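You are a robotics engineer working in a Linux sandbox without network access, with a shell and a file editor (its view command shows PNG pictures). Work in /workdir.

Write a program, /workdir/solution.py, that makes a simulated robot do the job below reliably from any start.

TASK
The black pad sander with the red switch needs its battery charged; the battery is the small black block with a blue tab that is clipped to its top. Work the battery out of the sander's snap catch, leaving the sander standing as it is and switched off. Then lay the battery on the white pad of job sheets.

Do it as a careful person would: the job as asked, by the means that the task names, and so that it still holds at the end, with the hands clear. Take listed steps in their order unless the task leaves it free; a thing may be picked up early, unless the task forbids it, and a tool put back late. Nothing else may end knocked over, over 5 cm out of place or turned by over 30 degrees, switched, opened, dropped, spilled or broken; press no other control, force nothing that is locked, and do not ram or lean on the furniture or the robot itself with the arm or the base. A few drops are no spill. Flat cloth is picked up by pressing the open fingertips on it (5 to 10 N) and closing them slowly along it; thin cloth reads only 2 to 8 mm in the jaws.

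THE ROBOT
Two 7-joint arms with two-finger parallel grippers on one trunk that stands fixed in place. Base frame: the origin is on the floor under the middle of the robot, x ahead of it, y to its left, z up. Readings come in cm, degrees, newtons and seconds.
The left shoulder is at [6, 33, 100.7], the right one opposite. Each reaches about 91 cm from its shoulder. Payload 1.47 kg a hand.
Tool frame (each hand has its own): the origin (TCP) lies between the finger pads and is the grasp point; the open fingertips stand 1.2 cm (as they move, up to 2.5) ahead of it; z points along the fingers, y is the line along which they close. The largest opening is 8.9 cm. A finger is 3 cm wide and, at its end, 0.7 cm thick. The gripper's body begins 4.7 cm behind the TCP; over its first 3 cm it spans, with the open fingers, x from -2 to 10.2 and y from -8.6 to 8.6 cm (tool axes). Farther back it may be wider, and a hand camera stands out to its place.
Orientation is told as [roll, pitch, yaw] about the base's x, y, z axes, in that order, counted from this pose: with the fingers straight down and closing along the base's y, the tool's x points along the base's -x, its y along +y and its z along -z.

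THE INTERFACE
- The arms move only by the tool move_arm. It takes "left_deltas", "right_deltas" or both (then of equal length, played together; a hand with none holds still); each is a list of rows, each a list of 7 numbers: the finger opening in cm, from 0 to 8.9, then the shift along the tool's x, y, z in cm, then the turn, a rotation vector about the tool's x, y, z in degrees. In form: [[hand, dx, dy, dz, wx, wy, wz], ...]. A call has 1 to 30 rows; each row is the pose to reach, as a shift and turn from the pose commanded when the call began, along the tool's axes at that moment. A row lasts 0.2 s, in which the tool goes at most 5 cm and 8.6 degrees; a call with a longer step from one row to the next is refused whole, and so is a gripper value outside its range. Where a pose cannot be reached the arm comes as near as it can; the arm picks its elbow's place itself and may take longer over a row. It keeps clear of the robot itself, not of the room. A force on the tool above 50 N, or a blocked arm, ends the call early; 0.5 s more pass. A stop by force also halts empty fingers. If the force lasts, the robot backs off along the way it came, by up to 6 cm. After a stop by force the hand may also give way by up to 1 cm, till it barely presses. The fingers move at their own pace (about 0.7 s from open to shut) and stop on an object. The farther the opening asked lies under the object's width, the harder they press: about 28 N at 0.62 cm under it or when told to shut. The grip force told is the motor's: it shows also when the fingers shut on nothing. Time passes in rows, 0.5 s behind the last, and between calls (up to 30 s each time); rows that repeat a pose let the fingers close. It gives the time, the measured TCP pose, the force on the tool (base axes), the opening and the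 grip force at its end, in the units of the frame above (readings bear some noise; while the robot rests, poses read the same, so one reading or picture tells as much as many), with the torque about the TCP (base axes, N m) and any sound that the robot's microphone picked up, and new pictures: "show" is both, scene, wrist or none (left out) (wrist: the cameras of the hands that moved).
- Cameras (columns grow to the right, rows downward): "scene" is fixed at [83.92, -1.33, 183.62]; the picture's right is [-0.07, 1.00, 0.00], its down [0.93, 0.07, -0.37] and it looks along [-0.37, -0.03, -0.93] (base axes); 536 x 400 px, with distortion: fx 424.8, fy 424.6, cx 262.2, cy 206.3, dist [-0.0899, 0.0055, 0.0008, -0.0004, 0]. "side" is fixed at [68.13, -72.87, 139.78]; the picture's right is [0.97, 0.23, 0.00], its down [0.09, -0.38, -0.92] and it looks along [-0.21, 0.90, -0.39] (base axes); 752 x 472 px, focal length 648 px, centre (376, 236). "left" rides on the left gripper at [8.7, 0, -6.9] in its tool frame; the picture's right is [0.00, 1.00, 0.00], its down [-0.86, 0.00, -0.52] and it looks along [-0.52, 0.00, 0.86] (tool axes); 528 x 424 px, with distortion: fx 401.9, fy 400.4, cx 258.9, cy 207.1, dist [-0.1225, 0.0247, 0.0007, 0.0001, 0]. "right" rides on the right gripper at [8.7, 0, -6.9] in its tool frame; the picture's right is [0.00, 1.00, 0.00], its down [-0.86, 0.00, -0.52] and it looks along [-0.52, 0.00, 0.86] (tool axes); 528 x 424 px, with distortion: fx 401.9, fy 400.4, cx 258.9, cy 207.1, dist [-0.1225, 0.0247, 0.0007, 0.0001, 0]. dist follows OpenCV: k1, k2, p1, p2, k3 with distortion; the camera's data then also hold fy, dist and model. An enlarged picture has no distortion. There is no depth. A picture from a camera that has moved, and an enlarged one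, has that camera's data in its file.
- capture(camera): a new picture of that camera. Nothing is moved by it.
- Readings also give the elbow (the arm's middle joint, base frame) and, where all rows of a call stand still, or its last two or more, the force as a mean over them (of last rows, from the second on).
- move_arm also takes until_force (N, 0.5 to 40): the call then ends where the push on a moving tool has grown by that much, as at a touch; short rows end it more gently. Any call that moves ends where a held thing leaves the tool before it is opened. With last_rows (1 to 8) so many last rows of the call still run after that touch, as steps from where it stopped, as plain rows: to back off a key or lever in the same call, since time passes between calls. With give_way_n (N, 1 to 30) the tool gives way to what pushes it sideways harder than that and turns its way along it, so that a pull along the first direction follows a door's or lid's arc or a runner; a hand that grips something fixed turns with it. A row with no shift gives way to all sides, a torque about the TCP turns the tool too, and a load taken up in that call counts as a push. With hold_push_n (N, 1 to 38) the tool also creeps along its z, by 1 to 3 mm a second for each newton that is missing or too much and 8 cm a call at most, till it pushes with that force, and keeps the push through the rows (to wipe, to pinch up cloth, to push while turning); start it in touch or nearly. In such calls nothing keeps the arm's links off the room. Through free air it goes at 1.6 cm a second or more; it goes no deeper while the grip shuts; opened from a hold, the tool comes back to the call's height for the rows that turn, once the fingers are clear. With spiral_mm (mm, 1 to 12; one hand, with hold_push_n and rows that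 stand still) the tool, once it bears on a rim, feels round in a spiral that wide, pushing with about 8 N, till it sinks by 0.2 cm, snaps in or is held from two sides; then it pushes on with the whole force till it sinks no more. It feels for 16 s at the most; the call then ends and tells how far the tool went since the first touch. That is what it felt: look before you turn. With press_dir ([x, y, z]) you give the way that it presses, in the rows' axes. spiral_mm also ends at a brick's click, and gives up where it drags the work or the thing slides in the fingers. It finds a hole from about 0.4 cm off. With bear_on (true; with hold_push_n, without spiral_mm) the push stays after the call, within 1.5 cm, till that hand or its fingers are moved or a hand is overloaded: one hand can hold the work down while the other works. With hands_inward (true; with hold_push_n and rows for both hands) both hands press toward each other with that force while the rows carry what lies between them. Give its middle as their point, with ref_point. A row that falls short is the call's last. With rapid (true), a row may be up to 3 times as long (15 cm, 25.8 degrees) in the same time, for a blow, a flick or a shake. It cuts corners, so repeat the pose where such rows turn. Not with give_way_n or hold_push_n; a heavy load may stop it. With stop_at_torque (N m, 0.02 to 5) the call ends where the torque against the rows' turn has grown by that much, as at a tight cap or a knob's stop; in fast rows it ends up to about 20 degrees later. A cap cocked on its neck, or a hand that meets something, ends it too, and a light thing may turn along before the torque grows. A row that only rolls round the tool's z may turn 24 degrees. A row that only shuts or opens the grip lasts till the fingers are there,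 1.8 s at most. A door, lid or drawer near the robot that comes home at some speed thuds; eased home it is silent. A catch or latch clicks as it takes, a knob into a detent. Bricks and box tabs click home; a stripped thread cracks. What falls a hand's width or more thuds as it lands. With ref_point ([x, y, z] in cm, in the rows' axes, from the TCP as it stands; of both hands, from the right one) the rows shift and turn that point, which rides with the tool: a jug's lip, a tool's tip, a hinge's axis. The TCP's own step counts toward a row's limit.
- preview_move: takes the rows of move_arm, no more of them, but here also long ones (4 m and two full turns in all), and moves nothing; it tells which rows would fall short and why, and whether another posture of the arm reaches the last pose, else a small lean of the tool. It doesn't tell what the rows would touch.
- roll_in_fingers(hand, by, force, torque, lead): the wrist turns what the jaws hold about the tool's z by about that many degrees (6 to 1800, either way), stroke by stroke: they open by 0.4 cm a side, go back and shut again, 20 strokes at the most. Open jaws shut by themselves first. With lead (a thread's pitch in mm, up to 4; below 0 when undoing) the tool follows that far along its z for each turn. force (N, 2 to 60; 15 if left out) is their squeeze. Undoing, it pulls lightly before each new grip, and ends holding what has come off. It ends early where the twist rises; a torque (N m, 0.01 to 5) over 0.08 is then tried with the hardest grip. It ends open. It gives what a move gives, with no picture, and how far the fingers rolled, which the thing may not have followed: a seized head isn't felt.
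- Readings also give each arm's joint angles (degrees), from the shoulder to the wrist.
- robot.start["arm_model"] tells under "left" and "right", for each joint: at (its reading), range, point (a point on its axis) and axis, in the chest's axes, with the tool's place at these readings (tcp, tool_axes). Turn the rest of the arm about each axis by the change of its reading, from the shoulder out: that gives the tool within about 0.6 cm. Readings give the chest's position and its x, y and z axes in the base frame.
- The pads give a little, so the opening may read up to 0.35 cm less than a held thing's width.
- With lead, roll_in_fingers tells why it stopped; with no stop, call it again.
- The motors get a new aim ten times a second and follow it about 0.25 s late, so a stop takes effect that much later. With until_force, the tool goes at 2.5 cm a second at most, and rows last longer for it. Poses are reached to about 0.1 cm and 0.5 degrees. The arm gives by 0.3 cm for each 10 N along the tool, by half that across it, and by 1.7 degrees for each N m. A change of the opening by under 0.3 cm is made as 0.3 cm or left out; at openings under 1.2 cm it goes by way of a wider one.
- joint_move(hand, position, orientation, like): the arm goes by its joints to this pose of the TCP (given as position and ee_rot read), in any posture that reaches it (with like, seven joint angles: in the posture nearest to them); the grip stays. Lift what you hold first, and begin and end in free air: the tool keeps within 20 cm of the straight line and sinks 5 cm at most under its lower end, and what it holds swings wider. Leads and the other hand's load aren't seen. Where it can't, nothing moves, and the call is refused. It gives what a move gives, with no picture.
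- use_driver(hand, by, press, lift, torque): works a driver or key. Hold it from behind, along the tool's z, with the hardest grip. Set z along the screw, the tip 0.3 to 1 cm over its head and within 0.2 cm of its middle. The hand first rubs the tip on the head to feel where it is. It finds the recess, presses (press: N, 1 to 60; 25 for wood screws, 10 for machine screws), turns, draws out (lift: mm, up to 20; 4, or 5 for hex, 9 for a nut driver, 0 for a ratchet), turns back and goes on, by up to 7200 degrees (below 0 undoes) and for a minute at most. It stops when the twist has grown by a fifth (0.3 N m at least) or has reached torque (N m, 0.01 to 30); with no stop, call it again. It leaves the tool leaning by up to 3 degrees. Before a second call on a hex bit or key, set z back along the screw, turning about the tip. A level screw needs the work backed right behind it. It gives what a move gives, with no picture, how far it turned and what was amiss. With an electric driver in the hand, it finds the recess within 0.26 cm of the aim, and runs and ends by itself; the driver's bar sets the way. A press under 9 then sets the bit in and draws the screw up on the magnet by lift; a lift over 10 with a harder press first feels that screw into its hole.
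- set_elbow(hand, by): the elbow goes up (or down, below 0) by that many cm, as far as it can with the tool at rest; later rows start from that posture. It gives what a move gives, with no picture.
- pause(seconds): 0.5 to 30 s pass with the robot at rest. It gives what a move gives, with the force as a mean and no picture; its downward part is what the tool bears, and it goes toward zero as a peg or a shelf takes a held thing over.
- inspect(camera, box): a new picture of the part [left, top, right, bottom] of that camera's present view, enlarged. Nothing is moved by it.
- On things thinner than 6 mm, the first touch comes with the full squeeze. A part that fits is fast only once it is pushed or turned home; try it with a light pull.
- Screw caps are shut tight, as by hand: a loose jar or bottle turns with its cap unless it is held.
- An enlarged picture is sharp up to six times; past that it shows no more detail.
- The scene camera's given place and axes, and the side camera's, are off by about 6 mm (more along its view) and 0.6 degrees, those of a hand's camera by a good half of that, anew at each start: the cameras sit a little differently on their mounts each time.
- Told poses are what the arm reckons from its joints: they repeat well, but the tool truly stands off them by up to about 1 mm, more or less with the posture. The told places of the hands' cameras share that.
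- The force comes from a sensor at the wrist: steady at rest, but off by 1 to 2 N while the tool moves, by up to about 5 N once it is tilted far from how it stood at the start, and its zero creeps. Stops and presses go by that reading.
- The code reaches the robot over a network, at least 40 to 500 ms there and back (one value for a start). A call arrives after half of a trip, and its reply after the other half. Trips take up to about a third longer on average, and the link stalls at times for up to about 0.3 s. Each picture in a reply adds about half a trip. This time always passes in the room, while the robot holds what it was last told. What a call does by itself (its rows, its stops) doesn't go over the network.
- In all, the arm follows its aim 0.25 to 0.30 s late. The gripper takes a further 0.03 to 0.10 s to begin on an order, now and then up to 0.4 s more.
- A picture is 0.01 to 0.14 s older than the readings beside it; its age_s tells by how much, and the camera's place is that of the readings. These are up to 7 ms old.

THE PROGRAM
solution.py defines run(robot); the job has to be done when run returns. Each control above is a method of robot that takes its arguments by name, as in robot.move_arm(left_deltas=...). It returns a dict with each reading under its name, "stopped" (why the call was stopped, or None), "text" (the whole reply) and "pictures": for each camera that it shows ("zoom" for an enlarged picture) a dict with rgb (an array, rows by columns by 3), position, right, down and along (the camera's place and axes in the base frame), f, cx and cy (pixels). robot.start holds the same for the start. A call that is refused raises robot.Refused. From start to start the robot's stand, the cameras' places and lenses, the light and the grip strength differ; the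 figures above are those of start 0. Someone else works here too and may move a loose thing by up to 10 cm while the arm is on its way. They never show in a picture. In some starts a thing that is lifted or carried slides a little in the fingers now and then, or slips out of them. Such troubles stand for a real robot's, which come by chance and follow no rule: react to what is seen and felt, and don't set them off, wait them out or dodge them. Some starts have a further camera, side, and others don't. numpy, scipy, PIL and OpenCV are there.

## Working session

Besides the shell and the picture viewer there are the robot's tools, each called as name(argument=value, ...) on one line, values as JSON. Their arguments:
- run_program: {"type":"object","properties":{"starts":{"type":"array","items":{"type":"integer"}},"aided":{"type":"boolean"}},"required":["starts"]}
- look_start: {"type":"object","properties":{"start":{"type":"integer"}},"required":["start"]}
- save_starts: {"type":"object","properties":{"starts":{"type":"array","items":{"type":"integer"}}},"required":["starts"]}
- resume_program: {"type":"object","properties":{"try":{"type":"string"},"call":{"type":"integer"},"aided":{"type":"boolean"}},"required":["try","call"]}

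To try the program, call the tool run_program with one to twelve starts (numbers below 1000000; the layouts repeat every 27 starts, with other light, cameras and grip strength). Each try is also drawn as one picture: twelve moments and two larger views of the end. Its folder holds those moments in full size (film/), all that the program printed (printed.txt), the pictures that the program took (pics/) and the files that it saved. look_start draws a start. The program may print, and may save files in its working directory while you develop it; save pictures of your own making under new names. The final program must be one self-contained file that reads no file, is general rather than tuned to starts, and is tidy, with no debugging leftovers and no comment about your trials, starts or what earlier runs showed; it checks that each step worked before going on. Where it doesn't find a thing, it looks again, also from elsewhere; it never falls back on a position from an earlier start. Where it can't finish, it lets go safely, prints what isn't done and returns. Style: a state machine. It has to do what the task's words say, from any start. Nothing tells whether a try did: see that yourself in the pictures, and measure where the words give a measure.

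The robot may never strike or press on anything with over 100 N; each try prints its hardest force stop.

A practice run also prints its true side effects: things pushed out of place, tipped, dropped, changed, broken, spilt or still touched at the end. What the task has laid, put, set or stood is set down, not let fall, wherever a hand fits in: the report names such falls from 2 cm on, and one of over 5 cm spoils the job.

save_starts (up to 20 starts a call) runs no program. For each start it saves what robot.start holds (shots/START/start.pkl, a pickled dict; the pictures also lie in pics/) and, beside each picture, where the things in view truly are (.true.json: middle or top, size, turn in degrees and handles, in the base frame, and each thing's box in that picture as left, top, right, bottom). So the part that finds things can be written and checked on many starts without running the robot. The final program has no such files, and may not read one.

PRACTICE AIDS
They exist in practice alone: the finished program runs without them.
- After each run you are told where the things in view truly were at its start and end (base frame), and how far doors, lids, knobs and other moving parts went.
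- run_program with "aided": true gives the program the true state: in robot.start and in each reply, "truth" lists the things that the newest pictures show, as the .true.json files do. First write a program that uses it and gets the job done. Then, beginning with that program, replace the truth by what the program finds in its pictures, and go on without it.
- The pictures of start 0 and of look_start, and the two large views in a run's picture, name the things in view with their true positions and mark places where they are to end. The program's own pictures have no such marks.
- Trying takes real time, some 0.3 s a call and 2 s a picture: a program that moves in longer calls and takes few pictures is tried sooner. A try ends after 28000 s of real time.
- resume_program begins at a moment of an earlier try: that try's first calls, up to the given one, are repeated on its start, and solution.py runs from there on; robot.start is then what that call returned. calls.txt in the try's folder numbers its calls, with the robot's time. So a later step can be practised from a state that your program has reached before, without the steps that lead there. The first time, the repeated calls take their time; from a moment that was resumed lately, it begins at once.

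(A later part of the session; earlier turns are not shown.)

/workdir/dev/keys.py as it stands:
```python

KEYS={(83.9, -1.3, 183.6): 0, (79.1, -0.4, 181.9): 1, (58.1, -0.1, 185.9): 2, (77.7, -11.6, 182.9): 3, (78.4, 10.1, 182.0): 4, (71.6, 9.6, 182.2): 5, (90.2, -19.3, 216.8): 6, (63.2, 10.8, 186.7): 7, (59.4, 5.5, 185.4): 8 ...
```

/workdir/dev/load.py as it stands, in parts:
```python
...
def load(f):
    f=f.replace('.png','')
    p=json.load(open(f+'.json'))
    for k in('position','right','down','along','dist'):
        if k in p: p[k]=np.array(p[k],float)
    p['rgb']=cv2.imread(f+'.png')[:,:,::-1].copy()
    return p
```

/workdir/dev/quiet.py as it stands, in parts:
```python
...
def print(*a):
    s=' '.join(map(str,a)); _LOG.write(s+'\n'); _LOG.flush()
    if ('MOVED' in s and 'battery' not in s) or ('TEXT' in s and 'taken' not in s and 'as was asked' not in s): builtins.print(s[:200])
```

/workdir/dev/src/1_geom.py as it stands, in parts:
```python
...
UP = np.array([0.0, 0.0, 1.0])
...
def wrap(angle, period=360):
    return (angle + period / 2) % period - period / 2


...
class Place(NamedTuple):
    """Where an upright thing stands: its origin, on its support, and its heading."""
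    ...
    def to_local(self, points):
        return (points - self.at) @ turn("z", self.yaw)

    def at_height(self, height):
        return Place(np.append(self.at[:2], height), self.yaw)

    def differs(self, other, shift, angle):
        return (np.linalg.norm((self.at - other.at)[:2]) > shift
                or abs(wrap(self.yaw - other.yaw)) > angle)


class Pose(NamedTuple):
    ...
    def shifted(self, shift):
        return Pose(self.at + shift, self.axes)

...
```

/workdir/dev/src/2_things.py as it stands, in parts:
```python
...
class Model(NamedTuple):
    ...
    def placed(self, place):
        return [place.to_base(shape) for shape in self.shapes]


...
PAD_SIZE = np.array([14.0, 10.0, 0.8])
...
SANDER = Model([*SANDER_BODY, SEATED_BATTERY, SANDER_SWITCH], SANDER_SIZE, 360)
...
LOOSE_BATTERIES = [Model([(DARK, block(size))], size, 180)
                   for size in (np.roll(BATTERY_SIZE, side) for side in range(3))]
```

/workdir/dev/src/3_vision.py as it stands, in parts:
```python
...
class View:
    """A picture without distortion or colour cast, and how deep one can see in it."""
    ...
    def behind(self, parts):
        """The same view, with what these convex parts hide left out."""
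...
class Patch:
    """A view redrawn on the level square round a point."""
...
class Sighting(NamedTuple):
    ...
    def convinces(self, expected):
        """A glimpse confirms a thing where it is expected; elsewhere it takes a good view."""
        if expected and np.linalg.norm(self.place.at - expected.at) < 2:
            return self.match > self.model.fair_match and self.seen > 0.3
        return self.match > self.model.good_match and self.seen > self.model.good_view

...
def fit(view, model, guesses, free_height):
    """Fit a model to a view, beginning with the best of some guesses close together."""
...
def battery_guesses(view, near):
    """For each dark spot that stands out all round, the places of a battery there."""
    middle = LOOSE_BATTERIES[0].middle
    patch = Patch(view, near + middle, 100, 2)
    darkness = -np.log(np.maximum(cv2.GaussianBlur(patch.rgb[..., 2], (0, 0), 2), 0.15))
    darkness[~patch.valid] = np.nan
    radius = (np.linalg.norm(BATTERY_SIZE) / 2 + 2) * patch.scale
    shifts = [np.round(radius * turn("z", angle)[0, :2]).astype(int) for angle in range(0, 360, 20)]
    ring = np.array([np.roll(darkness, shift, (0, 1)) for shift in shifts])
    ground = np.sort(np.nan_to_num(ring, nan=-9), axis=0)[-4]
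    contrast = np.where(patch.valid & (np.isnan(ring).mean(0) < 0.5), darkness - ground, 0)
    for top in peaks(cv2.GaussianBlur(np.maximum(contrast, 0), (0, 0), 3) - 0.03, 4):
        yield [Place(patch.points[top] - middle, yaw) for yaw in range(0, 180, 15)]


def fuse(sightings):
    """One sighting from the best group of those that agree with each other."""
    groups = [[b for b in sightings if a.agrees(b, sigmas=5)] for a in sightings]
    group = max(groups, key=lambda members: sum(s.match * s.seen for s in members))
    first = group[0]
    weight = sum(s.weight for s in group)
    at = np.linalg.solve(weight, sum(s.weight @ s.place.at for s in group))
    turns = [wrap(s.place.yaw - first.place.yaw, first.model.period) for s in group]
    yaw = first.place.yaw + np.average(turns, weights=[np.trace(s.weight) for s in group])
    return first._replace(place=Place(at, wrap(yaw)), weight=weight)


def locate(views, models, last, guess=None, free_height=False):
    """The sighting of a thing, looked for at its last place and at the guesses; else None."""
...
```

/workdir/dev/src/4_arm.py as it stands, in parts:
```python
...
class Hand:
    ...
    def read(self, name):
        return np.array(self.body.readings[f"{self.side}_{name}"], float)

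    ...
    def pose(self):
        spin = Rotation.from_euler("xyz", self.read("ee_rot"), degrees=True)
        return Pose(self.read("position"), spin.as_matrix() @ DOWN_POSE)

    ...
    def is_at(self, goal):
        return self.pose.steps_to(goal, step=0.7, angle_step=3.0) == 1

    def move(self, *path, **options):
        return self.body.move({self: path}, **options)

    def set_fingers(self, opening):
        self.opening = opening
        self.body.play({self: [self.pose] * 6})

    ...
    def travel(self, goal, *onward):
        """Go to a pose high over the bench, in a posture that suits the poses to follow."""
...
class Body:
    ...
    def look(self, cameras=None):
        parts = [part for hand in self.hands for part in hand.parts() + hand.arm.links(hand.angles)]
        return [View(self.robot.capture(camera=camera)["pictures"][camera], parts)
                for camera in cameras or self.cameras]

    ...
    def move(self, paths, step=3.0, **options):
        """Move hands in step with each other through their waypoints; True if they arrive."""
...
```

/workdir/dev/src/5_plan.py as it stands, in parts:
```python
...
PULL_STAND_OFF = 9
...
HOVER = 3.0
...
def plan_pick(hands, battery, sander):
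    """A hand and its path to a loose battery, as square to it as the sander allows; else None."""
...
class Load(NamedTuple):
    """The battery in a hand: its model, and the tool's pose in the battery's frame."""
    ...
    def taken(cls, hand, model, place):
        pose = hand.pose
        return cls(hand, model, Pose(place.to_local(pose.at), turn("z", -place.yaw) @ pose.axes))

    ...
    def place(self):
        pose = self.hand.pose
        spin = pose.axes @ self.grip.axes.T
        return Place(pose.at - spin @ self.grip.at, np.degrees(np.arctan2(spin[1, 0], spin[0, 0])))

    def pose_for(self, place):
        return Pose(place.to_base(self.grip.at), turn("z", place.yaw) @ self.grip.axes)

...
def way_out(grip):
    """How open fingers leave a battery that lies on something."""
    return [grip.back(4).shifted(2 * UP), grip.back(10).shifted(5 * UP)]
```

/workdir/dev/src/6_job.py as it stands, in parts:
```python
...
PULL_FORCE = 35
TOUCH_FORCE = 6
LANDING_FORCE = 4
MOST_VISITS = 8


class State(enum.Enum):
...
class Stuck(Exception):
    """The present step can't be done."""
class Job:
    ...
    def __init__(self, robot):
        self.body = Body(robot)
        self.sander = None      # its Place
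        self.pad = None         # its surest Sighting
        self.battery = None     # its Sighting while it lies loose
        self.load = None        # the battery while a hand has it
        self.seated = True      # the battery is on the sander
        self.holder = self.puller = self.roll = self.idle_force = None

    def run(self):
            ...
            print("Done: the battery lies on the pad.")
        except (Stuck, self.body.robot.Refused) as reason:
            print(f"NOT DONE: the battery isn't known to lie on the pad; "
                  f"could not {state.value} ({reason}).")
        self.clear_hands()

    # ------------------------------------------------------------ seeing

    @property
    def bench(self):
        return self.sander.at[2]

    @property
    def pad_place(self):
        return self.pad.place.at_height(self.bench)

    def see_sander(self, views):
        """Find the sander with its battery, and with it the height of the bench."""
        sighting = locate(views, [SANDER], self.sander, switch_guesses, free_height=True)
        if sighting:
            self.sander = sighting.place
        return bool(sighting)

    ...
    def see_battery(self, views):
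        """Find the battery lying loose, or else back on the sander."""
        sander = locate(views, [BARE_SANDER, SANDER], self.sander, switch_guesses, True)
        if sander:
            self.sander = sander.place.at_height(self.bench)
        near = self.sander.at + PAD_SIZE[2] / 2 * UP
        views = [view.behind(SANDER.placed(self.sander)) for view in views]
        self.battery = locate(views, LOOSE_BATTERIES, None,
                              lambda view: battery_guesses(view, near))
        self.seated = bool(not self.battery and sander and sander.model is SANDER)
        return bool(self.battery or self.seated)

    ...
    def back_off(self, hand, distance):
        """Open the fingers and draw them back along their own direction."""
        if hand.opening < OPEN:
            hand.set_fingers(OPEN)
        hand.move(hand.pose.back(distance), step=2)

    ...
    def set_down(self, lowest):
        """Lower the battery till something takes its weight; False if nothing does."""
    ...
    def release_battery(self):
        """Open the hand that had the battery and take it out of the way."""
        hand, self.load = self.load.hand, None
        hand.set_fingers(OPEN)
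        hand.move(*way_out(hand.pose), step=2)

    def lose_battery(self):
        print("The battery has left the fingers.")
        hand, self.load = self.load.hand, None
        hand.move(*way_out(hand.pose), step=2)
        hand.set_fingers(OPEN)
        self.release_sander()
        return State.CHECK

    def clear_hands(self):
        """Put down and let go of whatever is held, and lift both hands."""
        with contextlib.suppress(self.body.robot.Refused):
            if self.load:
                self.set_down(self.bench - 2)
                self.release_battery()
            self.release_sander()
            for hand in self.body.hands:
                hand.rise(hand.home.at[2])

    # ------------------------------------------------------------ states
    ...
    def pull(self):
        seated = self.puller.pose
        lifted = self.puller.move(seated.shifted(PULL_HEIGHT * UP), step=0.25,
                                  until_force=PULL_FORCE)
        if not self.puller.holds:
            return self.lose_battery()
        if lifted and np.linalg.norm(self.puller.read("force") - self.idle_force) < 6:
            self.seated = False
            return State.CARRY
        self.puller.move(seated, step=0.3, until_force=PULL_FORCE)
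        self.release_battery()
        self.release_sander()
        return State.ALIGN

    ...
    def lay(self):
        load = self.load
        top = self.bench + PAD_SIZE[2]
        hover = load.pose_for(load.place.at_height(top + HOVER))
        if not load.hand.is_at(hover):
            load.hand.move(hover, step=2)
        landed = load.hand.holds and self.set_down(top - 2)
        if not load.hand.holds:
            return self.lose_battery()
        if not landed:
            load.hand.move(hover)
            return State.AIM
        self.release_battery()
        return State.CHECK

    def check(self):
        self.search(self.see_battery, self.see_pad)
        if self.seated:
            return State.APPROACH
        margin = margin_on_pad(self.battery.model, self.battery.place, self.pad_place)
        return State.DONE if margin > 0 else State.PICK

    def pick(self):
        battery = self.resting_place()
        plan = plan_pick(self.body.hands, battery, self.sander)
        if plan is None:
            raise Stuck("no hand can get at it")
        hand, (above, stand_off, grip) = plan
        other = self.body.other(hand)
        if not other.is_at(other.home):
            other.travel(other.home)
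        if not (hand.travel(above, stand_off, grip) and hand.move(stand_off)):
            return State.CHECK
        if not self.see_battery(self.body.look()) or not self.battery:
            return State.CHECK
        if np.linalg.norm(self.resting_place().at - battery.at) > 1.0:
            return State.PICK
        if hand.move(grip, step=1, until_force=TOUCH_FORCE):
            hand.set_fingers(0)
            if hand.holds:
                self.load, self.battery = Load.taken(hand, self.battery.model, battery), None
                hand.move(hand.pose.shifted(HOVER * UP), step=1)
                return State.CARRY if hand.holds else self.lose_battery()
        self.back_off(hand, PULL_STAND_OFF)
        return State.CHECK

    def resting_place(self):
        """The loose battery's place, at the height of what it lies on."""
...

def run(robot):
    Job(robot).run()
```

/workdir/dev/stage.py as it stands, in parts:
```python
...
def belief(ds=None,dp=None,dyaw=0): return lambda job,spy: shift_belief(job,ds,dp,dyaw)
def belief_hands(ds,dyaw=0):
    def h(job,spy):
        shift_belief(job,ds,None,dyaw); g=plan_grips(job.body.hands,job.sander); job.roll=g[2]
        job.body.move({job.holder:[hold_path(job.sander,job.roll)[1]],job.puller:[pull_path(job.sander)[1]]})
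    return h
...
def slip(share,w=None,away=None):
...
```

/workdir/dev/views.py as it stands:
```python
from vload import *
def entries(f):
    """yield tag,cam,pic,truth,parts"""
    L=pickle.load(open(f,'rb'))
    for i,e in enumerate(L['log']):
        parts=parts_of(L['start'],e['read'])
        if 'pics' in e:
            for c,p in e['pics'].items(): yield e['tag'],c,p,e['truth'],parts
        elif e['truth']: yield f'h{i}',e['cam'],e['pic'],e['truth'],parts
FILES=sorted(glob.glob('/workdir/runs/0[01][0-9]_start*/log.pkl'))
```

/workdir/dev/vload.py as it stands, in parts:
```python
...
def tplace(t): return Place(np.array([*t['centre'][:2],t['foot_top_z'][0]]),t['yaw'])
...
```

```bash
cd /workdir/dev; cat > q3.py <<'EOF'
from views import *
import re
ims=[]
def go(name,items):
    T=items[0][2]; P=tplace(T['pad sander']); B=tplace(T['sander battery']); near=P.at+.4*UP; o=name
    vs=[(c,View(p,parts).behind(SANDER.placed(P))) for c,p,_,parts in items]
    for c,v in vs:
        gs=list(battery_guesses(v,near)); row=[]
        for m in LOOSE_BATTERIES:
            al=[fit(v,m,g,False) for g in gs]; ok=[s for s in al if np.linalg.norm((s.place.at-B.at)[:2])<3]
            s=max(ok,key=lambda s:s.match,default=None); row.append(s)
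            bad=[s for s in al if np.linalg.norm((s.place.at-B.at)[:2])>=3 and s.convinces(None)]
            if bad: o+=f' FALSE({c} {P.to_local(bad[0].place.at)} {bad[0].match:.2f})'
        o+=f' |{c[:2]} '+' '.join('--' if s is None else '%d'%(100*s.match) for s in row)+(f' s{row[0].seen:.1f}' if row[0] else '')
    s=locate([v for c,v in vs],LOOSE_BATTERIES,None,lambda v:battery_guesses(v,near))
    print(o,'->',s and (s.model.size,(s.place.at-B.at)[:2],round(wrap(s.place.yaw-B.yaw,90))))
for f in sorted(glob.glob('/workdir/runs/01[1-4]*/views.pkl')):
    E=[(c,p,T,parts) for tag,c,p,T,parts in entries(f)]
    k=[i for i,e in enumerate(E) if e[0]=='scene']
    if k and E[k[-1]][2]['sander battery']['centre'][2]<96: go(f.split('/')[-2],E[k[-1]:])
for f in FILES: go(f.split('/')[-2],[(c,p,T,parts) for tag,c,p,T,parts in entries(f) if tag=='end'])
EOF
time python3 q3.py
```

```text
011_start0 |sc 78 84 79 s1.0 |ri 86 71 75 s1.0 |le 87 89 91 s1.0 FALSE(side [-33.19 -15.51   0.4 ] 0.70) |si 91 -- 79 s1.0 -> (array([5. , 6.2, 3.4]), array([ 0.18, -0.  ]), 2)
011_start1 FALSE(scene [ 21.65 -44.82   0.4 ] 0.70) |sc 81 84 82 s1.0 |ri 80 65 70 s1.0 |le 91 92 93 s1.0 |si 94 -- 82 s1.0 -> (array([5. , 6.2, 3.4]), array([ 0.14, -0.01]), 1)
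011_start2 |sc 81 86 78 s1.0 |ri 93 76 81 s1.0 |le 91 91 93 s1.0 |si 93 -- 77 s1.0 -> (array([5. , 6.2, 3.4]), array([ 0.16, -0.22]), 2)
013_start2009 |sc 78 86 79 s1.0 |ri 85 70 73 s1.0 |le 86 89 87 s1.0 FALSE(side [ 1.94 15.73  0.4 ] 0.68) FALSE(side [-27.14 -14.93   0.4 ] 0.68) |si 92 29 77 s1.0 -> (array([5. , 6.2, 3.4]), array([ 0.11, -0.21]), -1)
014_start0 |sc 79 85 82 s1.0 FALSE(right [-37.83  -4.73   0.4 ] 0.69) |ri 80 71 69 s0.6 |le 88 90 90 s1.0 -> (array([5. , 6.2, 3.4]), array([ 0.32, -0.16]), 1)
014_start10 |sc 87 72 90 s0.8 |ri 87 76 81 s1.0 |le 86 89 90 s1.0 -> (array([6.2, 3.4, 5. ]), array([ 0.24, -0.18]), -3)
014_start11 |sc 77 78 75 s1.0 FALSE(right [-0.22 14.98  0.4 ] 0.70) |ri 83 -- 72 s1.0 |le 90 91 92 s1.0 -> (array([5. , 6.2, 3.4]), array([ 0.18, -0.19]), 3)
014_start3 |sc 82 90 87 s1.0 |ri 89 86 87 s0.7 |le 92 93 91 s1.0 -> (array([3.4, 5. , 6.2]), array([-0.35, -0.07]), -2)
014_start4 |sc 83 84 79 s1.0 FALSE(right [-0.79 12.81  0.4 ] 0.78) |ri 89 -- 84 s0.8 |le 87 94 93 s1.0 -> (array([5. , 6.2, 3.4]), array([ 0.3 , -0.08]), 2)
014_start5 |sc 91 85 85 s0.7 |ri 85 70 79 s0.9 |le 96 92 83 s0.9 -> (array([5. , 6.2, 3.4]), array([0.01, 0.29]), 0)
014_start6 FALSE(scene [  9.77 -44.94   0.4 ] 0.71) FALSE(scene [  9.98 -44.19   0.4 ] 0.74) FALSE(scene [  9.55 -44.9    0.4 ] 0.77) |sc 75 89 83 s1.0 |ri 85 74 79 s1.0 |le 82 90 86 s1.0 |si -- -- -- -> (array([6.2, 3.4, 5. ]), array([-0.01, -0.3 ]), -3)
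014_start7 |sc 88 92 89 s0.8 |ri 60 50 61 s0.5 |le 90 97 87 s1.0 -> (array([3.4, 5. , 6.2]), array([0.14, 0.02]), -2)
014_start8 |sc -- -- -- |ri -- -- -- |le 96 87 81 s1.0 FALSE(side [-30.01 -15.16   0.4 ] 0.72) |si 91 61 78 s1.0 -> (array([5. , 6.2, 3.4]), array([0.1 , 0.47]), 0)
014_start9 |sc 82 80 77 s1.0 |ri 86 74 79 s1.0 |le 91 89 91 s1.0 -> (array([5. , 6.2, 3.4]), array([ 0.35, -0.33]), 1)
008_start0 |sc 77 85 80 s1.0 |le 88 90 89 s1.0 |ri 86 71 74 s1.0 -> (array([5. , 6.2, 3.4]), array([ 0.18, -0.03]), 2)
008_start1 |sc 81 83 80 s1.0 |le 90 89 89 s1.0 |ri 80 65 70 s1.0 -> (array([5. , 6.2, 3.4]), array([ 0.22, -0.18]), 2)
008_start2 |sc 81 87 79 s1.0 |le 92 91 92 s1.0 |ri 92 75 81 s1.0 -> (array([5. , 6.2, 3.4]), array([ 0.2 , -0.19]), 1)
009_start10 |sc 89 71 62 s0.8 |le 88 89 91 s1.0 FALSE(right [ 0.09 14.94  0.4 ] 0.76) |ri 89 -- 77 s1.0 -> (array([5. , 6.2, 3.4]), array([ 0.32, -0.17]), 2)
009_start11 |sc 79 79 76 s1.0 |le 89 91 91 s1.0 FALSE(right [-0.22 14.98  0.4 ] 0.68) |ri 82 -- 70 s1.0 -> (array([5. , 6.2, 3.4]), array([ 0.18, -0.14]), 5)
009_start12 |sc 86 88 79 s1.0 |le 88 92 91 s1.0 |ri 95 77 83 s1.0 -> (array([5. , 6.2, 3.4]), array([-0.1 ,  0.63]), 1)
009_start13 FALSE(scene [-33.76 -11.59   0.4 ] 0.70) FALSE(scene [-33.81 -11.8    0.4 ] 0.69) |sc 82 95 89 s0.9 |le 92 90 95 s1.0 FALSE(right [ 0.08 15.3   0.4 ] 0.69) |ri 82 -- 76 s1.0 -> (array([6.2, 3.4, 5. ]), array([ 0.35, -0.37]), -2)
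009_start14 |sc 80 86 79 s1.0 |le 86 89 89 s1.0 |ri 84 68 72 s1.0 -> (array([5. , 6.2, 3.4]), array([ 0.34, -0.17]), 1)
009_start3 |sc 77 93 83 s1.0 |le 86 89 90 s1.0 |ri 88 74 80 s1.0 -> (array([3.4, 5. , 6.2]), array([-0.41, -0.07]), -2)
009_start4 |sc 87 81 80 s1.0 |le 88 90 90 s1.0 FALSE(right [ 0.49 15.42  0.4 ] 0.70) |ri 84 -- 72 s1.0 -> (array([5. , 6.2, 3.4]), array([ 0.23, -0.15]), 3)
009_start5 |sc 88 82 82 s1.0 |le 91 89 90 s1.0 |ri 84 68 75 s1.0 -> (array([5. , 6.2, 3.4]), array([0.27, 0.03]), 1)
009_start6 FALSE(scene [ 10.3  -44.68   0.4 ] 0.68) |sc 76 92 85 s1.0 |le 82 89 87 s1.0 |ri 87 72 79 s1.0 -> (array([6.2, 3.4, 5. ]), array([ 0.04, -0.25]), -5)
009_start7 |sc 85 91 86 s1.0 |le 88 91 90 s1.0 |ri 84 70 74 s1.0 -> (array([5. , 6.2, 3.4]), array([ 0.19, -0.  ]), 2)
009_start8 |sc 79 88 80 s1.0 |le 88 90 89 s1.0 |ri 81 68 71 s1.0 -> (array([5. , 6.2, 3.4]), array([ 0.3 , -0.01]), -1)
009_start9 |sc 83 79 77 s1.0 |le 88 88 90 s1.0 |ri 87 71 76 s1.0 -> (array([5. , 6.2, 3.4]), array([ 0.36, -0.08]), 0)
010_start101 |sc 88 75 79 s1.0 |le 84 90 88 s1.0 |ri 86 71 77 s1.0 -> (array([5. , 6.2, 3.4]), array([-0.24, -0.08]), 4)
010_start1010 FALSE(scene [4.29 3.41 0.4 ] 0.78) |sc 85 90 81 s1.0 |le 88 90 89 s1.0 |ri 90 75 79 s1.0 -> (array([5. , 6.2, 3.4]), array([ 0.26, -0.34]), 3)
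010_start1111 |sc 77 88 80 s1.0 |le 84 89 87 s1.0 |ri 85 70 74 s1.0 -> (array([5. , 6.2, 3.4]), array([ 0.03, -0.14]), -1)
010_start1212 FALSE(scene [  2.15 -44.89   0.4 ] 0.69) |sc 90 82 78 s1.0 |le 86 89 89 s1.0 FALSE(right [ 0.27 15.12  0.4 ] 0.71) |ri 83 -- 77 s1.0 -> (array([5. , 6.2, 3.4]), array([ 0.16, -0.13]), 3)
010_start202 |sc 85 92 86 s1.0 |le 86 91 89 s1.0 |ri 88 72 76 s1.0 -> (array([5. , 6.2, 3.4]), array([0.13, 0.05]), 2)
010_start303 |sc 85 97 90 s0.8 |le 80 88 87 s1.0 |ri 82 67 72 s1.0 -> (array([5. , 6.2, 3.4]), array([-0.24,  0.27]), 7)
010_start404 |sc 87 75 79 s1.0 |le 87 89 88 s1.0 |ri 90 74 80 s1.0 -> (array([5. , 6.2, 3.4]), array([0.63, 0.09]), -5)
010_start505 |sc 88 90 89 s1.0 |le 86 91 91 s1.0 |ri 88 72 76 s1.0 -> (array([5. , 6.2, 3.4]), array([-0.18,  0.22]), 3)
010_start606 |sc 86 96 91 s0.8 |le 87 89 89 s1.0 |ri 78 -- 68 s1.0 -> (array([5. , 6.2, 3.4]), array([ 0.14, -0.14]), 4)
010_start707 |sc 80 95 91 s1.0 |le 89 90 90 s1.0 |ri 86 72 74 s1.0 -> (array([5. , 6.2, 3.4]), array([ 0.12, -0.44]), 2)
010_start808 |sc 82 78 72 s1.0 |le 83 90 88 s1.0 |ri 83 70 72 s1.0 -> (array([5. , 6.2, 3.4]), array([0.37, 0.27]), 0)
010_start909 |sc 79 85 78 s1.0 |le 87 89 88 s1.0 |ri 89 74 78 s1.0 -> (array([5. , 6.2, 3.4]), array([ 0.12, -0.12]), 1)
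real	0m40.225s
user	0m40.228s
sys	0m0.348s
```

```bash
cd /workdir; python3 - <<'EOF'
p='dev/src/3_vision.py'; s=open(p).read()
s=s.replace("    return first._replace(place=Place(at, wrap(yaw)), weight=weight)\n",'''    match = 1 - np.prod([1 - s.match for s in group])
    return first._replace(place=Place(at, wrap(yaw)), weight=weight, match=match)
''').replace("Patch(view, near + middle, 100, 2)","Patch(view, near + middle, 72, 2)")
open(p,'w').write(s)
p='dev/src/6_job.py'; s=open(p).read()
s=s.replace('''        self.battery = locate(views, LOOSE_BATTERIES, None,
                              lambda view: battery_guesses(view, near))
''','''        loose = locate(views, LOOSE_BATTERIES, None, lambda view: battery_guesses(view, near))
        self.battery = loose if loose and loose.match > SURE_MATCH else None
''').replace("MOST_VISITS = 8\n","SURE_MATCH = 0.85   # one very good view of the loose battery, or two that agree\nMOST_VISITS = 8\n")
s=s.replace('''        self.seated = True      # the battery is on the sander
''','''        self.seated = True      # the battery is on the sander
        self.laid = False       # it was set down, not lost, when it last left a hand
''')
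s=s.replace('''        hand, self.load = self.load.hand, None
        hand.move(*way_out(hand.pose), step=2)
''','''        hand, self.load, self.laid = self.load.hand, None, False
        hand.move(*way_out(hand.pose), step=2)
''')
s=s.replace('''        self.release_battery()
        return State.CHECK

    def check''','''        self.release_battery()
        self.laid = True
        return State.CHECK

    def check''')
s=s.replace("State.DONE if margin > 0 else","State.DONE if self.laid and margin > 0 else")
s=s.replace('''                                  until_force=PULL_FORCE)
        if not self.puller.holds:
''','''                                  until_force=PULL_FORCE)
        if not lifted:
            self.puller.set_fingers(0)
        if not self.puller.holds:
''')
a=s.index('    def pick(self)'); b=s.index('def run(robot)')
s=s[:a]+'''    def pick(self):
        battery = self.battery.place.at_height(self.pad_top)
        plan = plan_pick(self.body.hands, battery, self.sander)
        if plan is None:
            raise Stuck("no hand can get at it")
        hand, (above, stand_off, grip) = plan
        other = self.body.other(hand)
        if not other.is_at(other.home):
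            other.travel(other.home)
        if not (hand.travel(above, stand_off, grip) and hand.move(stand_off)
                and self.see_battery(self.body.look()) and self.battery):
            return State.CHECK
        if self.battery.place.differs(battery, 0.6, 180):
            return State.PICK
        if hand.move(grip, step=1, until_force=TOUCH_FORCE):
            hand.set_fingers(0)
            if hand.holds:
                self.load, self.battery = Load.taken(hand, self.battery.model, battery), None
                hand.move(hand.pose.shifted(HOVER * UP), step=1)
                return State.CARRY if hand.holds else self.lose_battery()
        self.back_off(hand, PULL_STAND_OFF)
        return State.CHECK


'''+s[b:]
s=s.replace('''    def see_sander(self''','''    @property
    def pad_top(self):
        return self.bench + PAD_SIZE[2]

    def see_sander(self''')
s=s.replace('''        top = self.bench + PAD_SIZE[2]
        hover = load.pose_for(load.place.at_height(top + HOVER))''','''        hover = load.pose_for(load.place.at_height(self.pad_top + HOVER))''').replace("self.set_down(top - 2)","self.set_down(self.pad_top - 2)")
open(p,'w').write(s)
EOF
cat > dev/scen.py <<'EOF'
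SCEN={
12:dict(FIND=nosd,CARRY=slip(0.1)),
13:dict(FIND=nosd,CARRY=slip(0.2)),
14:dict(FIND=nosd,CARRY=slip(0.3)),
15:dict(FIND=nosd,CARRY=slip(0.4)),
16:dict(FIND=nosd,CARRY=slip(0.5)),
17:dict(CARRY=slip(0.2)),
18:dict(CARRY=slip(0.3)),
19:dict(FIND=nosd,CARRY=slip(0.8)),
20:dict(FIND=nosd,PULL=slip(0.6)),
21:dict(FIND=nosd,CARRY=belief(dp=(8,5))),
22:dict(FIND=nosd,CARRY=belief(dp=(0,-3))),
23:dict(FIND=nosd,HOLD=belief_hands((-7,5),20)),
}
EOF
dev/build.sh harness.py stage.py keys.py scen.py
```

```text
1246 solution.py
```

run_program(starts=[12,13,14,15,16,17,18,19,20,21,22,23], aided=true)

```text
start 12: the program ran to its end; ended at 128 s after 84 calls; force stops 0; side effects: sander/battery tipped; picture: runs/015_start12/film.png
truly, at the start (base frame, cm): pad sander middle [59.0, -9.5, 98.1], turned -45.0 degrees; sander battery middle [55.6, -6.1, 103.4], turned -45.0 degrees; pad of job sheets middle [70.7, 4.3, 92.4], turned -135.0 degrees; sander switch middle [59.7, -10.2, 104.6], slid to 0.0 (shut 0.0, open 1.0)
truly, at the end (base frame, cm): pad sander middle [59.1, -9.2, 98.1], turned -45.0 degrees; sander battery middle [71.0, 4.6, 94.5], turned -29.0 degrees; pad of job sheets middle [70.8, 4.4, 92.4], turned -135.0 degrees; sander switch middle [59.8, -9.9, 104.6], slid to 0.0 (shut 0.0, open 1.0)
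truly, parts that move: sander switch slides from 0 (shut) to 10 (open) mm: 0 at the start, 0 to 0 on the way, 0 at the end
FIND APPROACH ALIGN HOLD GRIP PULL CARRY STAGED slip at [-4.72  2.56 13.69] The battery has left the fingers. CHECK PICK PICK PICK CARRY AIM LAY The battery has left the fingers. CHECK PICK CARRY AIM LAY CHECK Done: the battery lies on the pad. 127.7

start 13: the program ran to its end; ended at 82 s after 50 calls; force stops 0; side effects: sander/battery tipped; picture: runs/015_start13/film.png
truly, at the start (base frame, cm): pad sander middle [62.5, -5.9, 98.1], turned -45.0 degrees; sander battery middle [59.1, -2.5, 103.4], turned -45.0 degrees; pad of job sheets middle [74.2, 7.8, 92.4], turned -135.0 degrees; sander switch middle [63.2, -6.6, 104.6], slid to 0.0 (shut 0.0, open 1.0)
truly, at the end (base frame, cm): pad sander middle [62.5, -5.9, 98.1], turned -45.0 degrees; sander battery middle [74.9, 7.5, 94.5], turned 4.0 degrees; pad of job sheets middle [74.2, 7.8, 92.4], turned -135.0 degrees; sander switch middle [63.2, -6.6, 104.6], slid to 0.0 (shut 0.0, open 1.0)
truly, parts that move: sander switch slides from 0 (shut) to 10 (open) mm: 0 at the start, 0 to 0 on the way, 0 at the end
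FIND APPROACH ALIGN HOLD GRIP PULL CARRY STAGED slip at [-4.74  5.04 13.65] The battery has left the fingers. CHECK PICK CARRY AIM LAY CHECK Done: the battery lies on the pad. 82.4

start 14: the program ran to its end; ended at 55 s after 31 calls; force stops 0; side effects: sander/battery was dropped, not set down; sander battery was let fall 13 cm into its place; picture: runs/015_start14/film.png
truly, at the start (base frame, cm): pad sander middle [59.0, -9.5, 98.1], turned -45.0 degrees; sander battery middle [55.6, -6.1, 103.4], turned -45.0 degrees; pad of job sheets middle [70.7, 4.3, 92.4], turned -135.0 degrees; sander switch middle [59.7, -10.2, 104.6], slid to 0.0 (shut 0.0, open 1.0)
truly, at the end (base frame, cm): pad sander middle [59.1, -9.2, 98.1], turned -43.0 degrees; sander battery middle [60.5, -0.5, 93.7], turned -43.0 degrees; pad of job sheets middle [70.7, 4.3, 92.4], turned -135.0 degrees; sander switch middle [59.8, -9.9, 104.6], slid to 0.0 (shut 0.0, open 1.0)
truly, parts that move: sander switch slides from 0 (shut) to 10 (open) mm: 0 at the start, 0 to 0 on the way, 0 at the end
FIND APPROACH ALIGN HOLD GRIP PULL CARRY STAGED slip at [-4.71  7.16 13.74] The battery has left the fingers. CHECK PICK NOT DONE: the battery isn't known to lie on the pad; could not pick the battery up again (no hand can get at it). 54.8

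start 15: the program ran to its end; ended at 71 s after 43 calls; force stops 0; side effects: sander/battery was dropped, not set down; sander battery was let fall 13 cm into its place; picture: runs/015_start15/film.png
truly, at the start (base frame, cm): pad sander middle [62.5, -5.9, 98.1], turned -45.0 degrees; sander battery middle [59.1, -2.5, 103.4], turned -45.0 degrees; pad of job sheets middle [74.2, 7.8, 92.4], turned -135.0 degrees; sander switch middle [63.2, -6.6, 104.6], slid to 0.0 (shut 0.0, open 1.0)
truly, at the end (base frame, cm): pad sander middle [62.4, -5.8, 98.1], turned -45.0 degrees; sander battery middle [65.6, 3.9, 94.2], turned -40.0 degrees; pad of job sheets middle [74.2, 7.8, 92.4], turned -135.0 degrees; sander switch middle [63.1, -6.5, 104.6], slid to 0.0 (shut 0.0, open 1.0)
truly, parts that move: sander switch slides from 0 (shut) to 10 (open) mm: 0 at the start, 0 to 0 on the way, 0 at the end
FIND APPROACH ALIGN HOLD GRIP PULL CARRY STAGED slip at [-4.74  9.53 13.74] The battery has left the fingers. CHECK PICK PICK NOT DONE: the battery isn't known to lie on the pad; could not pick the battery up again (no hand can get at it). 71.3

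start 16: the program ran to its end; ended at 87 s after 50 calls; force stops 0; side effects: none; picture: runs/015_start16/film.png
truly, at the start (base frame, cm): pad sander middle [59.0, -9.5, 98.1], turned -45.0 degrees; sander battery middle [55.6, -6.1, 103.4], turned -45.0 degrees; pad of job sheets middle [70.7, 4.3, 92.4], turned -135.0 degrees; sander switch middle [59.7, -10.2, 104.6], slid to 0.0 (shut 0.0, open 1.0)
truly, at the end (base frame, cm): pad sander middle [59.1, -9.0, 98.1], turned -43.0 degrees; sander battery middle [70.9, 4.6, 94.5], turned -11.0 degrees; pad of job sheets middle [70.7, 4.3, 92.4], turned -135.0 degrees; sander switch middle [59.8, -9.7, 104.6], slid to 0.01 (shut 0.0, open 1.0)
truly, parts that move: sander switch slides from 0 (shut) to 10 (open) mm: 0 at the start, 0 to 0.1 on the way, 0.1 at the end
FIND APPROACH ALIGN HOLD GRIP PULL CARRY STAGED slip at [-4.67 12.21 13.78] The battery has left the fingers. CHECK PICK CARRY AIM LAY CHECK Done: the battery lies on the pad. 87.2

start 17: the program ran to its end; ended at 90 s after 56 calls; force stops 0; side effects: sander/battery tipped; picture: runs/015_start17/film.png
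truly, at the start (base frame, cm): pad sander middle [62.5, -5.9, 98.1], turned -45.0 degrees; sander battery middle [59.1, -2.5, 103.4], turned -45.0 degrees; pad of job sheets middle [74.2, 7.8, 92.4], turned -135.0 degrees; sander switch middle [63.2, -6.6, 104.6], slid to 0.0 (shut 0.0, open 1.0)
truly, at the end (base frame, cm): pad sander middle [62.5, -5.9, 98.1], turned -45.0 degrees; sander battery middle [74.4, 7.5, 94.5], turned 25.0 degrees; pad of job sheets middle [74.2, 7.8, 92.4], turned -135.0 degrees; sander switch middle [63.2, -6.6, 104.6], slid to 0.0 (shut 0.0, open 1.0)
truly, parts that move: sander switch slides from 0 (shut) to 10 (open) mm: 0 at the start, 0 to 0 on the way, 0 at the end; fan filter louvre turns from 0 (shut) to 80 (open) degrees: -0 at the start, -0 to -0 on the way, -0 at the end
FIND APPROACH ALIGN HOLD GRIP PULL CARRY STAGED slip at [-4.77  4.79 13.68] The battery has left the fingers. CHECK PICK CARRY AIM LAY CHECK Done: the battery lies on the pad. 89.6

start 18: the program ran to its end; ended at 59 s after 34 calls; force stops 0; side effects: sander/battery was dropped, not set down; sander battery was let fall 14 cm into its place; picture: runs/015_start18/film.png
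truly, at the start (base frame, cm): pad sander middle [59.0, -9.5, 98.1], turned -45.0 degrees; sander battery middle [55.6, -6.1, 103.4], turned -45.0 degrees; pad of job sheets middle [70.7, 4.3, 92.4], turned -135.0 degrees; sander switch middle [59.7, -10.2, 104.6], slid to 0.0 (shut 0.0, open 1.0)
truly, at the end (base frame, cm): pad sander middle [58.9, -9.5, 98.1], turned -44.0 degrees; sander battery middle [60.8, -1.0, 93.7], turned -46.0 degrees; pad of job sheets middle [70.7, 4.3, 92.4], turned -135.0 degrees; sander switch middle [59.7, -10.2, 104.6], slid to 0.0 (shut 0.0, open 1.0)
truly, parts that move: sander switch slides from 0 (shut) to 10 (open) mm: 0 at the start, 0 to 0 on the way, 0 at the end
FIND APPROACH ALIGN HOLD GRIP PULL CARRY STAGED slip at [-4.68  7.07 13.76] The battery has left the fingers. CHECK PICK NOT DONE: the battery isn't known to lie on the pad; could not pick the battery up again (no hand can get at it). 59.0

start 19: the program ran to its end; ended at 86 s after 51 calls; force stops 0; side effects: sander/battery was dropped, not set down; sander battery was let fall 6 cm into its place; picture: runs/015_start19/film.png
truly, at the start (base frame, cm): pad sander middle [59.0, -9.5, 98.1], turned -45.0 degrees; sander battery middle [55.6, -6.1, 103.4], turned -45.0 degrees; pad of job sheets middle [70.7, 4.3, 92.4], turned -135.0 degrees; sander switch middle [59.7, -10.2, 104.6], slid to 0.0 (shut 0.0, open 1.0)
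truly, at the end (base frame, cm): pad sander middle [58.9, -9.4, 98.1], turned -44.0 degrees; sander battery middle [70.3, 4.4, 94.5], turned -39.0 degrees; pad of job sheets middle [70.7, 4.2, 92.4], turned -135.0 degrees; sander switch middle [59.7, -10.1, 104.6], slid to 0.0 (shut 0.0, open 1.0)
truly, parts that move: sander switch slides from 0 (shut) to 10 (open) mm: 0 at the start, 0 to 0 on the way, 0 at the end
FIND APPROACH ALIGN HOLD GRIP PULL CARRY STAGED slip at [-2.56 15.55  7.73] The battery has left the fingers. CHECK PICK CARRY AIM LAY CHECK Done: the battery lies on the pad. 86.1

start 20: the program ran to its end; ended at 99 s after 52 calls; force stops 0; side effects: none; picture: runs/015_start20/film.png
truly, at the start (base frame, cm): pad sander middle [59.0, -9.5, 98.1], turned -45.0 degrees; sander battery middle [55.6, -6.1, 103.4], turned -45.0 degrees; pad of job sheets middle [70.7, 4.3, 92.4], turned -135.0 degrees; sander switch middle [59.7, -10.2, 104.6], slid to 0.0 (shut 0.0, open 1.0)
truly, at the end (base frame, cm): pad sander middle [58.9, -9.4, 98.1], turned -44.0 degrees; sander battery middle [70.7, 4.1, 94.5], turned -42.0 degrees; pad of job sheets middle [70.7, 4.3, 92.4], turned -135.0 degrees; sander switch middle [59.6, -10.1, 104.6], slid to 0.0 (shut 0.0, open 1.0)
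truly, parts that move: sander switch slides from 0 (shut) to 10 (open) mm: 0 at the start, 0 to 0 on the way, 0 at the end
FIND APPROACH ALIGN HOLD GRIP PULL STAGED slip at [-4.72 -0.23 12.09] ALIGN HOLD GRIP PULL CARRY AIM LAY CHECK Done: the battery lies on the pad. 99.0

start 21: the program ran to its end; ended at 77 s after 44 calls; force stops 0; side effects: none; picture: runs/015_start21/film.png
truly, at the start (base frame, cm): pad sander middle [59.0, -9.5, 98.1], turned -45.0 degrees; sander battery middle [55.6, -6.1, 103.4], turned -45.0 degrees; pad of job sheets middle [70.7, 4.3, 92.4], turned -135.0 degrees; sander switch middle [59.7, -10.2, 104.6], slid to 0.0 (shut 0.0, open 1.0)
truly, at the end (base frame, cm): pad sander middle [59.0, -9.4, 98.1], turned -44.0 degrees; sander battery middle [80.3, 2.6, 93.7], turned -44.0 degrees; pad of job sheets middle [70.7, 4.3, 92.4], turned -135.0 degrees; sander switch middle [59.7, -10.1, 104.6], slid to -0.0 (shut 0.0, open 1.0)
truly, parts that move: sander switch slides from 0 (shut) to 10 (open) mm: 0 at the start, 0 to 0 on the way, -0 at the end
FIND APPROACH ALIGN HOLD GRIP PULL CARRY AIM NOT DONE: the battery isn't known to lie on the pad; could not see the pad under the battery (nothing like it is seen from any viewpoint). 77.0

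start 22: the program ran to its end; ended at 66 s after 42 calls; force stops 0; side effects: none; picture: runs/015_start22/film.png
truly, at the start (base frame, cm): pad sander middle [59.0, -9.5, 98.1], turned -45.0 degrees; sander battery middle [55.6, -6.1, 103.4], turned -45.0 degrees; pad of job sheets middle [70.7, 4.3, 92.4], turned -135.0 degrees; sander switch middle [59.7, -10.2, 104.6], slid to 0.0 (shut 0.0, open 1.0)
truly, at the end (base frame, cm): pad sander middle [59.0, -9.4, 98.1], turned -44.0 degrees; sander battery middle [70.0, 4.9, 94.5], turned -45.0 degrees; pad of job sheets middle [70.7, 4.3, 92.4], turned -135.0 degrees; sander switch middle [59.7, -10.1, 104.6], slid to 0.0 (shut 0.0, open 1.0)
truly, parts that move: sander switch slides from 0 (shut) to 10 (open) mm: 0 at the start, 0 to 0 on the way, 0 at the end; fan filter louvre turns from 0 (shut) to 80 (open) degrees: -0 at the start, -0 to -0 on the way, -0 at the end
FIND APPROACH ALIGN HOLD GRIP PULL CARRY AIM CARRY AIM LAY CHECK Done: the battery lies on the pad. 65.4

start 23: the program ran to its end; ended at 65 s after 42 calls; force stops 0; side effects: none; picture: runs/015_start23/film.png
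truly, at the start (base frame, cm): pad sander middle [59.0, -9.5, 98.1], turned -45.0 degrees; sander battery middle [55.6, -6.1, 103.4], turned -45.0 degrees; pad of job sheets middle [70.7, 4.3, 92.4], turned -135.0 degrees; sander switch middle [59.7, -10.2, 104.6], slid to 0.0 (shut 0.0, open 1.0)
truly, at the end (base frame, cm): pad sander middle [59.1, -9.4, 98.1], turned -44.0 degrees; sander battery middle [69.9, 4.4, 94.5], turned -45.0 degrees; pad of job sheets middle [70.7, 4.3, 92.4], turned -135.0 degrees; sander switch middle [59.8, -10.1, 104.6], slid to 0.0 (shut 0.0, open 1.0)
truly, parts that move: sander switch slides from 0 (shut) to 10 (open) mm: 0 at the start, 0 to 0 on the way, 0 at the end
FIND APPROACH ALIGN HOLD ALIGN ALIGN HOLD GRIP PULL CARRY AIM LAY CHECK Done: the battery lies on the pad. 65.0
```

```bash
cd /workdir; grep -A100 "find where" runs/015_start12/trace.txt | cut -c1-170 | head -48; echo; grep -A100 "find where" runs/015_start16/trace.txt | cut -c1-170 | head -24
```

```text
  46.4 s  find where the battery lies
   cpu 1.9  S[-0.54  0.35 -0.03] 0.3  P[-0.13 -0.63 -0.03] 0.6  B[-0.05  0.48] -0.2 [5.  6.2 3.4] tilt 180
  46.4 s  pick the battery up again
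      move_arm 50.0 left [51.23, 2.09, 122.88] [-0.3, 54.9, 135.6] F[-0.5, -0.4, 0.0] w8.88 J[ 51. -20. -16. 120.   8.  25. -16.] []
      joint_move 53.5 left [36.15, 14.87, 122.85] [0.0, -0.2, -0.2] F[0.0, -0.3, 0.1] w8.88 J[  32.  -16.   -1.   90.   -0.  106. -149.] []
      joint_move 56.1 right [61.59, -0.05, 114.93] [-0.2, 25.1, -116.3] F[0.8, 0.5, 0.3] w8.88 J[ 22.  20.   5.  69.  14.  71. -40.] []
      move_arm 57.6 right [62.1, 1.13, 103.79] [0.4, 25.0, -116.0] F[0.8, -0.4, 0.3] w8.88 J[ 22.  20.   6.  87.  15.  53. -43.] []
   cpu 1.7  S[-0.01  0.65 -0.03] 0.3  P[-0.13 -0.63 -0.03] 0.6  B[-0.6  -0.33] 0.0 [5.  6.2 3.4] tilt 180
  57.6 s  pick the battery up again
      move_arm 62.1 right [62.24, 1.05, 122.4] [0.5, 25.1, -116.0] F[0.2, -0.1, 0.8] w8.88 J[ 24.  41.   7.  21.   9.  97. -33.] ['right hand out of reach, approached as 
      joint_move 64.2 left [64.82, 11.42, 115.03] [-0.3, 40.1, 78.6] F[-1.0, -0.5, -0.1] w8.88 J[  1.  37.   9.  44.  35.  99. -88.] []
      move_arm 66.3 left [64.29, 9.65, 102.33] [0.3, 39.7, 79.4] F[-0.5, -0.2, -0.2] w8.88 J[   2.   30.    8.   75.   36.   79. -100.] []
   cpu 1.9  S[-0.34 -0.39 -0.03] -0.3  P[-0.13 -0.63 -0.03] 0.6  B[0.03 0.26] -1.8 [5.  6.2 3.4] tilt 180
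  66.3 s  pick the battery up again
      move_arm 69.7 right [62.11, 1.01, 122.38] [0.3, 24.9, -116.0] F[0.7, 0.3, 0.2] w8.88 J[ 24.  41.   7.  22.  10.  97. -33.] ['right hand out of reach, approached as 
      move_arm 71.5 left [64.34, 9.7, 114.89] [0.3, 39.7, 79.4] F[-0.6, 0.0, 0.3] w8.88 J[  2.  36.  10.  47.  34.  97. -86.] []
      joint_move 74.0 left [57.03, 8.06, 114.98] [0.2, 39.8, 152.5] F[-0.2, -0.5, 0.0] w8.88 J[ 27. -10.  -1. 115.   2.  35.  -3.] []
      move_arm 75.9 left [58.71, 7.13, 102.39] [-0.3, 40.1, 151.6] F[0.0, -0.2, 0.4] w8.88 J[ 27.  -1.  -0. 127.   5.  14.  -6.] []
      move_arm 82.5 left [63.87, 4.35, 95.56] [-0.3, 40.1, 152.1] F[-0.4, -0.4, -0.1] w8.88 J[ 27.  15.  -0. 118.   5.   6.  -6.] []
      move_arm 84.8 left [63.85, 4.33, 95.58] [-0.3, 40.1, 152.1] F[-0.6, -0.2, 0.1] w6.24 J[ 27.  15.  -0. 118.   5.   6.  -6.] []
      move_arm 86.2 left [63.86, 4.41, 98.56] [0.2, 40.2, 152.4] F[-0.2, -0.3, -1.9] w6.24 J[ 26.  12.   0. 117.   5.  11.  -6.] []
   cpu 1.8  S[-0.35 -0.34 -0.03] -0.9  P[-0.13 -0.63 -0.03] 0.6
  86.2 s  carry the battery to the pad
      move_arm 87.7 left [70.36, 4.76, 98.68] [-0.7, 40.1, 151.7] F[-0.6, -0.6, 1.7] w6.12 J[ 22.  22.   2. 102.   7.  16. -10.] []
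   cpu 0.0  S[-0.35 -0.34 -0.03] -0.9  P[-0.13 -0.63 -0.03] 0.6
  87.7 s  see the pad under the battery
   cpu 0.3  S[-0.35 -0.34 -0.03] -0.9  P[-0.13 -0.63 -0.03] 0.6
  87.7 s  set the battery down
      move_arm 89.5 left [70.35, 4.72, 99.02] [-0.5, 40.5, 151.9] F[0.1, -1.1, 1.8] w0.0 J[ 22.  22.   2. 102.   7.  15. -10.] ['stopped in row 1 (left hand): the held th
The battery has left the fingers.
      move_arm 90.7 left [68.8, 5.56, 102.31] [-0.5, 40.4, 151.9] F[-0.5, -0.1, -0.2] w0.0 J[ 22.  17.   1. 104.   7.  19. -10.] ['stopped in row 3 (left hand): the held 
      move_arm 93.4 left [68.81, 5.56, 102.31] [-0.5, 40.5, 151.9] F[-0.1, -0.3, 0.1] w8.88 J[ 22.  17.   2. 104.   7.  19. -10.] []
   cpu 0.0  S[-0.35 -0.34 -0.03] -0.9  P[-0.06 -0.56 -0.03] 0.6
  93.4 s  find where the battery lies
   cpu 1.4  S[-0.35 -0.69 -0.03] -0.9  P[-0.06 -0.56 -0.03] 0.6  B[-0.33  0.48] 0.0 [5.  6.2 3.4] tilt 180
  93.4 s  pick the battery up again
      move_arm 96.3 right [62.03, 0.97, 122.53] [0.4, 24.9, -116.0] F[0.8, 0.0, 0.4] w8.88 J[ 24.  42.   6.  20.  10.  98. -33.] ['right hand out of reach, approached as 
      move_arm 98.0 left [68.82, 5.56, 114.93] [-0.5, 40.4, 151.9] F[0.0, -0.3, 0.0] w8.88 J[22. 13.  1. 89.  4. 38. -7.] []
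      joint_move 99.2 left [65.58, 11.22, 114.93] [-0.1, 39.9, 150.2] F[-0.2, -0.5, 0.2] w8.88 J[ 18.   3.   1. 100.  12.  38. -18.] []
      move_arm 100.9 left [67.23, 10.01, 102.43] [-0.1, 40.0, 149.4] F[-0.5, -0.1, 0.0] w8.88 J[ 17.  11.   3. 111.  18.  20. -25.] []
      move_arm 106.7 left [72.26, 7.2, 95.55] [0.0, 40.0, 149.9] F[-0.2, 0.0, 0.4] w8.88 J[ 20.  26.   1. 101.  21.  14. -27.] []
      move_arm 109.1 left [72.27, 7.21, 95.59] [-0.1, 40.1, 150.3] F[-0.1, -0.5, 2.7] w6.2 J[ 21.  26.   1. 101.  20.  14. -26.] []
      move_arm 110.3 left [72.23, 7.28, 98.54] [-0.1, 40.0, 150.3] F[0.0, -0.4, -2.0] w6.2 J[ 22.  24.  -1.  99.  19.  18. -24.] []
   cpu 1.0  S[-0.41 -0.39 -0.03] -0.4  P[-0.06 -0.56 -0.03] 0.6
 110.3 s  carry the battery to the pad
      move_arm 112.3 left [70.39, 4.84, 98.62] [-0.1, 40.0, 150.3] F[-0.6, -0.2, -1.8] w6.2 J[ 26.  22.  -2. 102.  16.  16. -19.] []
   cpu 0.0  S[-0.41 -0.39 -0.03] -0.4  P[-0.06 -0.56 -0.03] 0.6
 112.3 s  see the pad under the battery

  48.9 s  find where the battery lies
   cpu 2.1  S[-0.05  0.18  0.32] -0.6  P[-0.31 -0.11  0.32] 0.0  B[0.02 0.08] 1.1 [5.  6.2 3.4] tilt 0
  48.9 s  pick the battery up again
      move_arm 53.3 right [56.54, -18.89, 119.0] [-35.5, -8.0, 143.6] F[0.4, -0.1, -0.3] w8.88 J[ 16.  -6. -12.  97.  32.  72.  37.] []
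      joint_move 58.0 right [33.53, -20.29, 119.01] [0.2, -0.2, 0.0] F[-0.1, -0.3, -0.2] w8.88 J[  30.  -28.   -3.  106.   -1.  102. -154.] []
      joint_move 60.4 left [64.69, 10.88, 115.31] [-0.2, 40.1, 78.9] F[0.4, 0.4, 0.0] w8.88 J[  1.  37.   9.  44.  35.  99. -87.] []
      move_arm 62.3 left [64.28, 9.04, 102.79] [-0.1, 40.1, 79.1] F[-0.1, 0.3, 0.2] w8.88 J[  2.  30.   9.  74.  36.  79. -99.] []
      move_arm 69.6 left [63.18, 3.31, 95.78] [0.5, 39.9, 79.5] F[0.1, 0.2, 0.4] w8.88 J[   7.   33.   11.   82.   37.   67. -100.] []
      move_arm 72.0 left [63.23, 3.28, 95.91] [0.0, 39.7, 79.2] F[-0.1, 0.3, 2.7] w5.0 J[   7.   32.   11.   82.   37.   67. -100.] []
      move_arm 73.4 left [63.24, 3.31, 98.81] [0.2, 39.7, 79.3] F[0.0, -0.1, -2.2] w5.0 J[  7.  31.  11.  79.  36.  70. -98.] []
   cpu 1.9  S[-0.14 -0.58  0.32] -1.6  P[-0.31 -0.11  0.32] 0.0
  73.4 s  carry the battery to the pad
      move_arm 74.9 left [70.87, 4.72, 98.95] [0.1, 39.8, 79.2] F[-0.3, 0.0, -1.0] w5.0 J[  7.  53.  10.  43.  32.  83. -91.] []
   cpu 0.0  S[-0.14 -0.58  0.32] -1.6  P[-0.31 -0.11  0.32] 0.0
  74.9 s  see the pad under the battery
   cpu 0.2  S[-0.14 -0.58  0.32] -1.6  P[-0.31 -0.11  0.32] 0.0
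  74.9 s  set the battery down
      move_arm 79.2 left [70.91, 4.72, 96.42] [0.1, 39.7, 79.3] F[-0.6, 0.3, 0.2] w5.0 J[  7.  53.  11.  48.  32.  80. -94.] ['stopped in row 11 (left hand): the force on
      move_arm 81.6 left [70.91, 4.72, 96.42] [0.1, 39.7, 79.2] F[0.1, 0.0, 0.3] w8.84 J[  7.  53.  11.  48.  32.  80. -94.] []
      move_arm 83.4 left [71.44, 8.0, 102.94] [-0.2, 40.0, 79.1] F[-0.4, 0.2, 0.5] w8.84 J[  5.  62.  12.  21.  29.  96. -86.] ['left hand out of reach, approached as far
   cpu 0.0  S[-0.14 -0.58  0.32] -1.6  P[-0.31 -0.11  0.32] 0.0
  83.4 s  find where the battery lies
   cpu 1.8  S[-0.15 -0.79  0.32] -0.0  P[0.15 0.14 0.32] 0.7  B[0.09 0.09] -0.5 [3.4 5.  6.2] tilt 0
Done: the battery lies on the pad.
```

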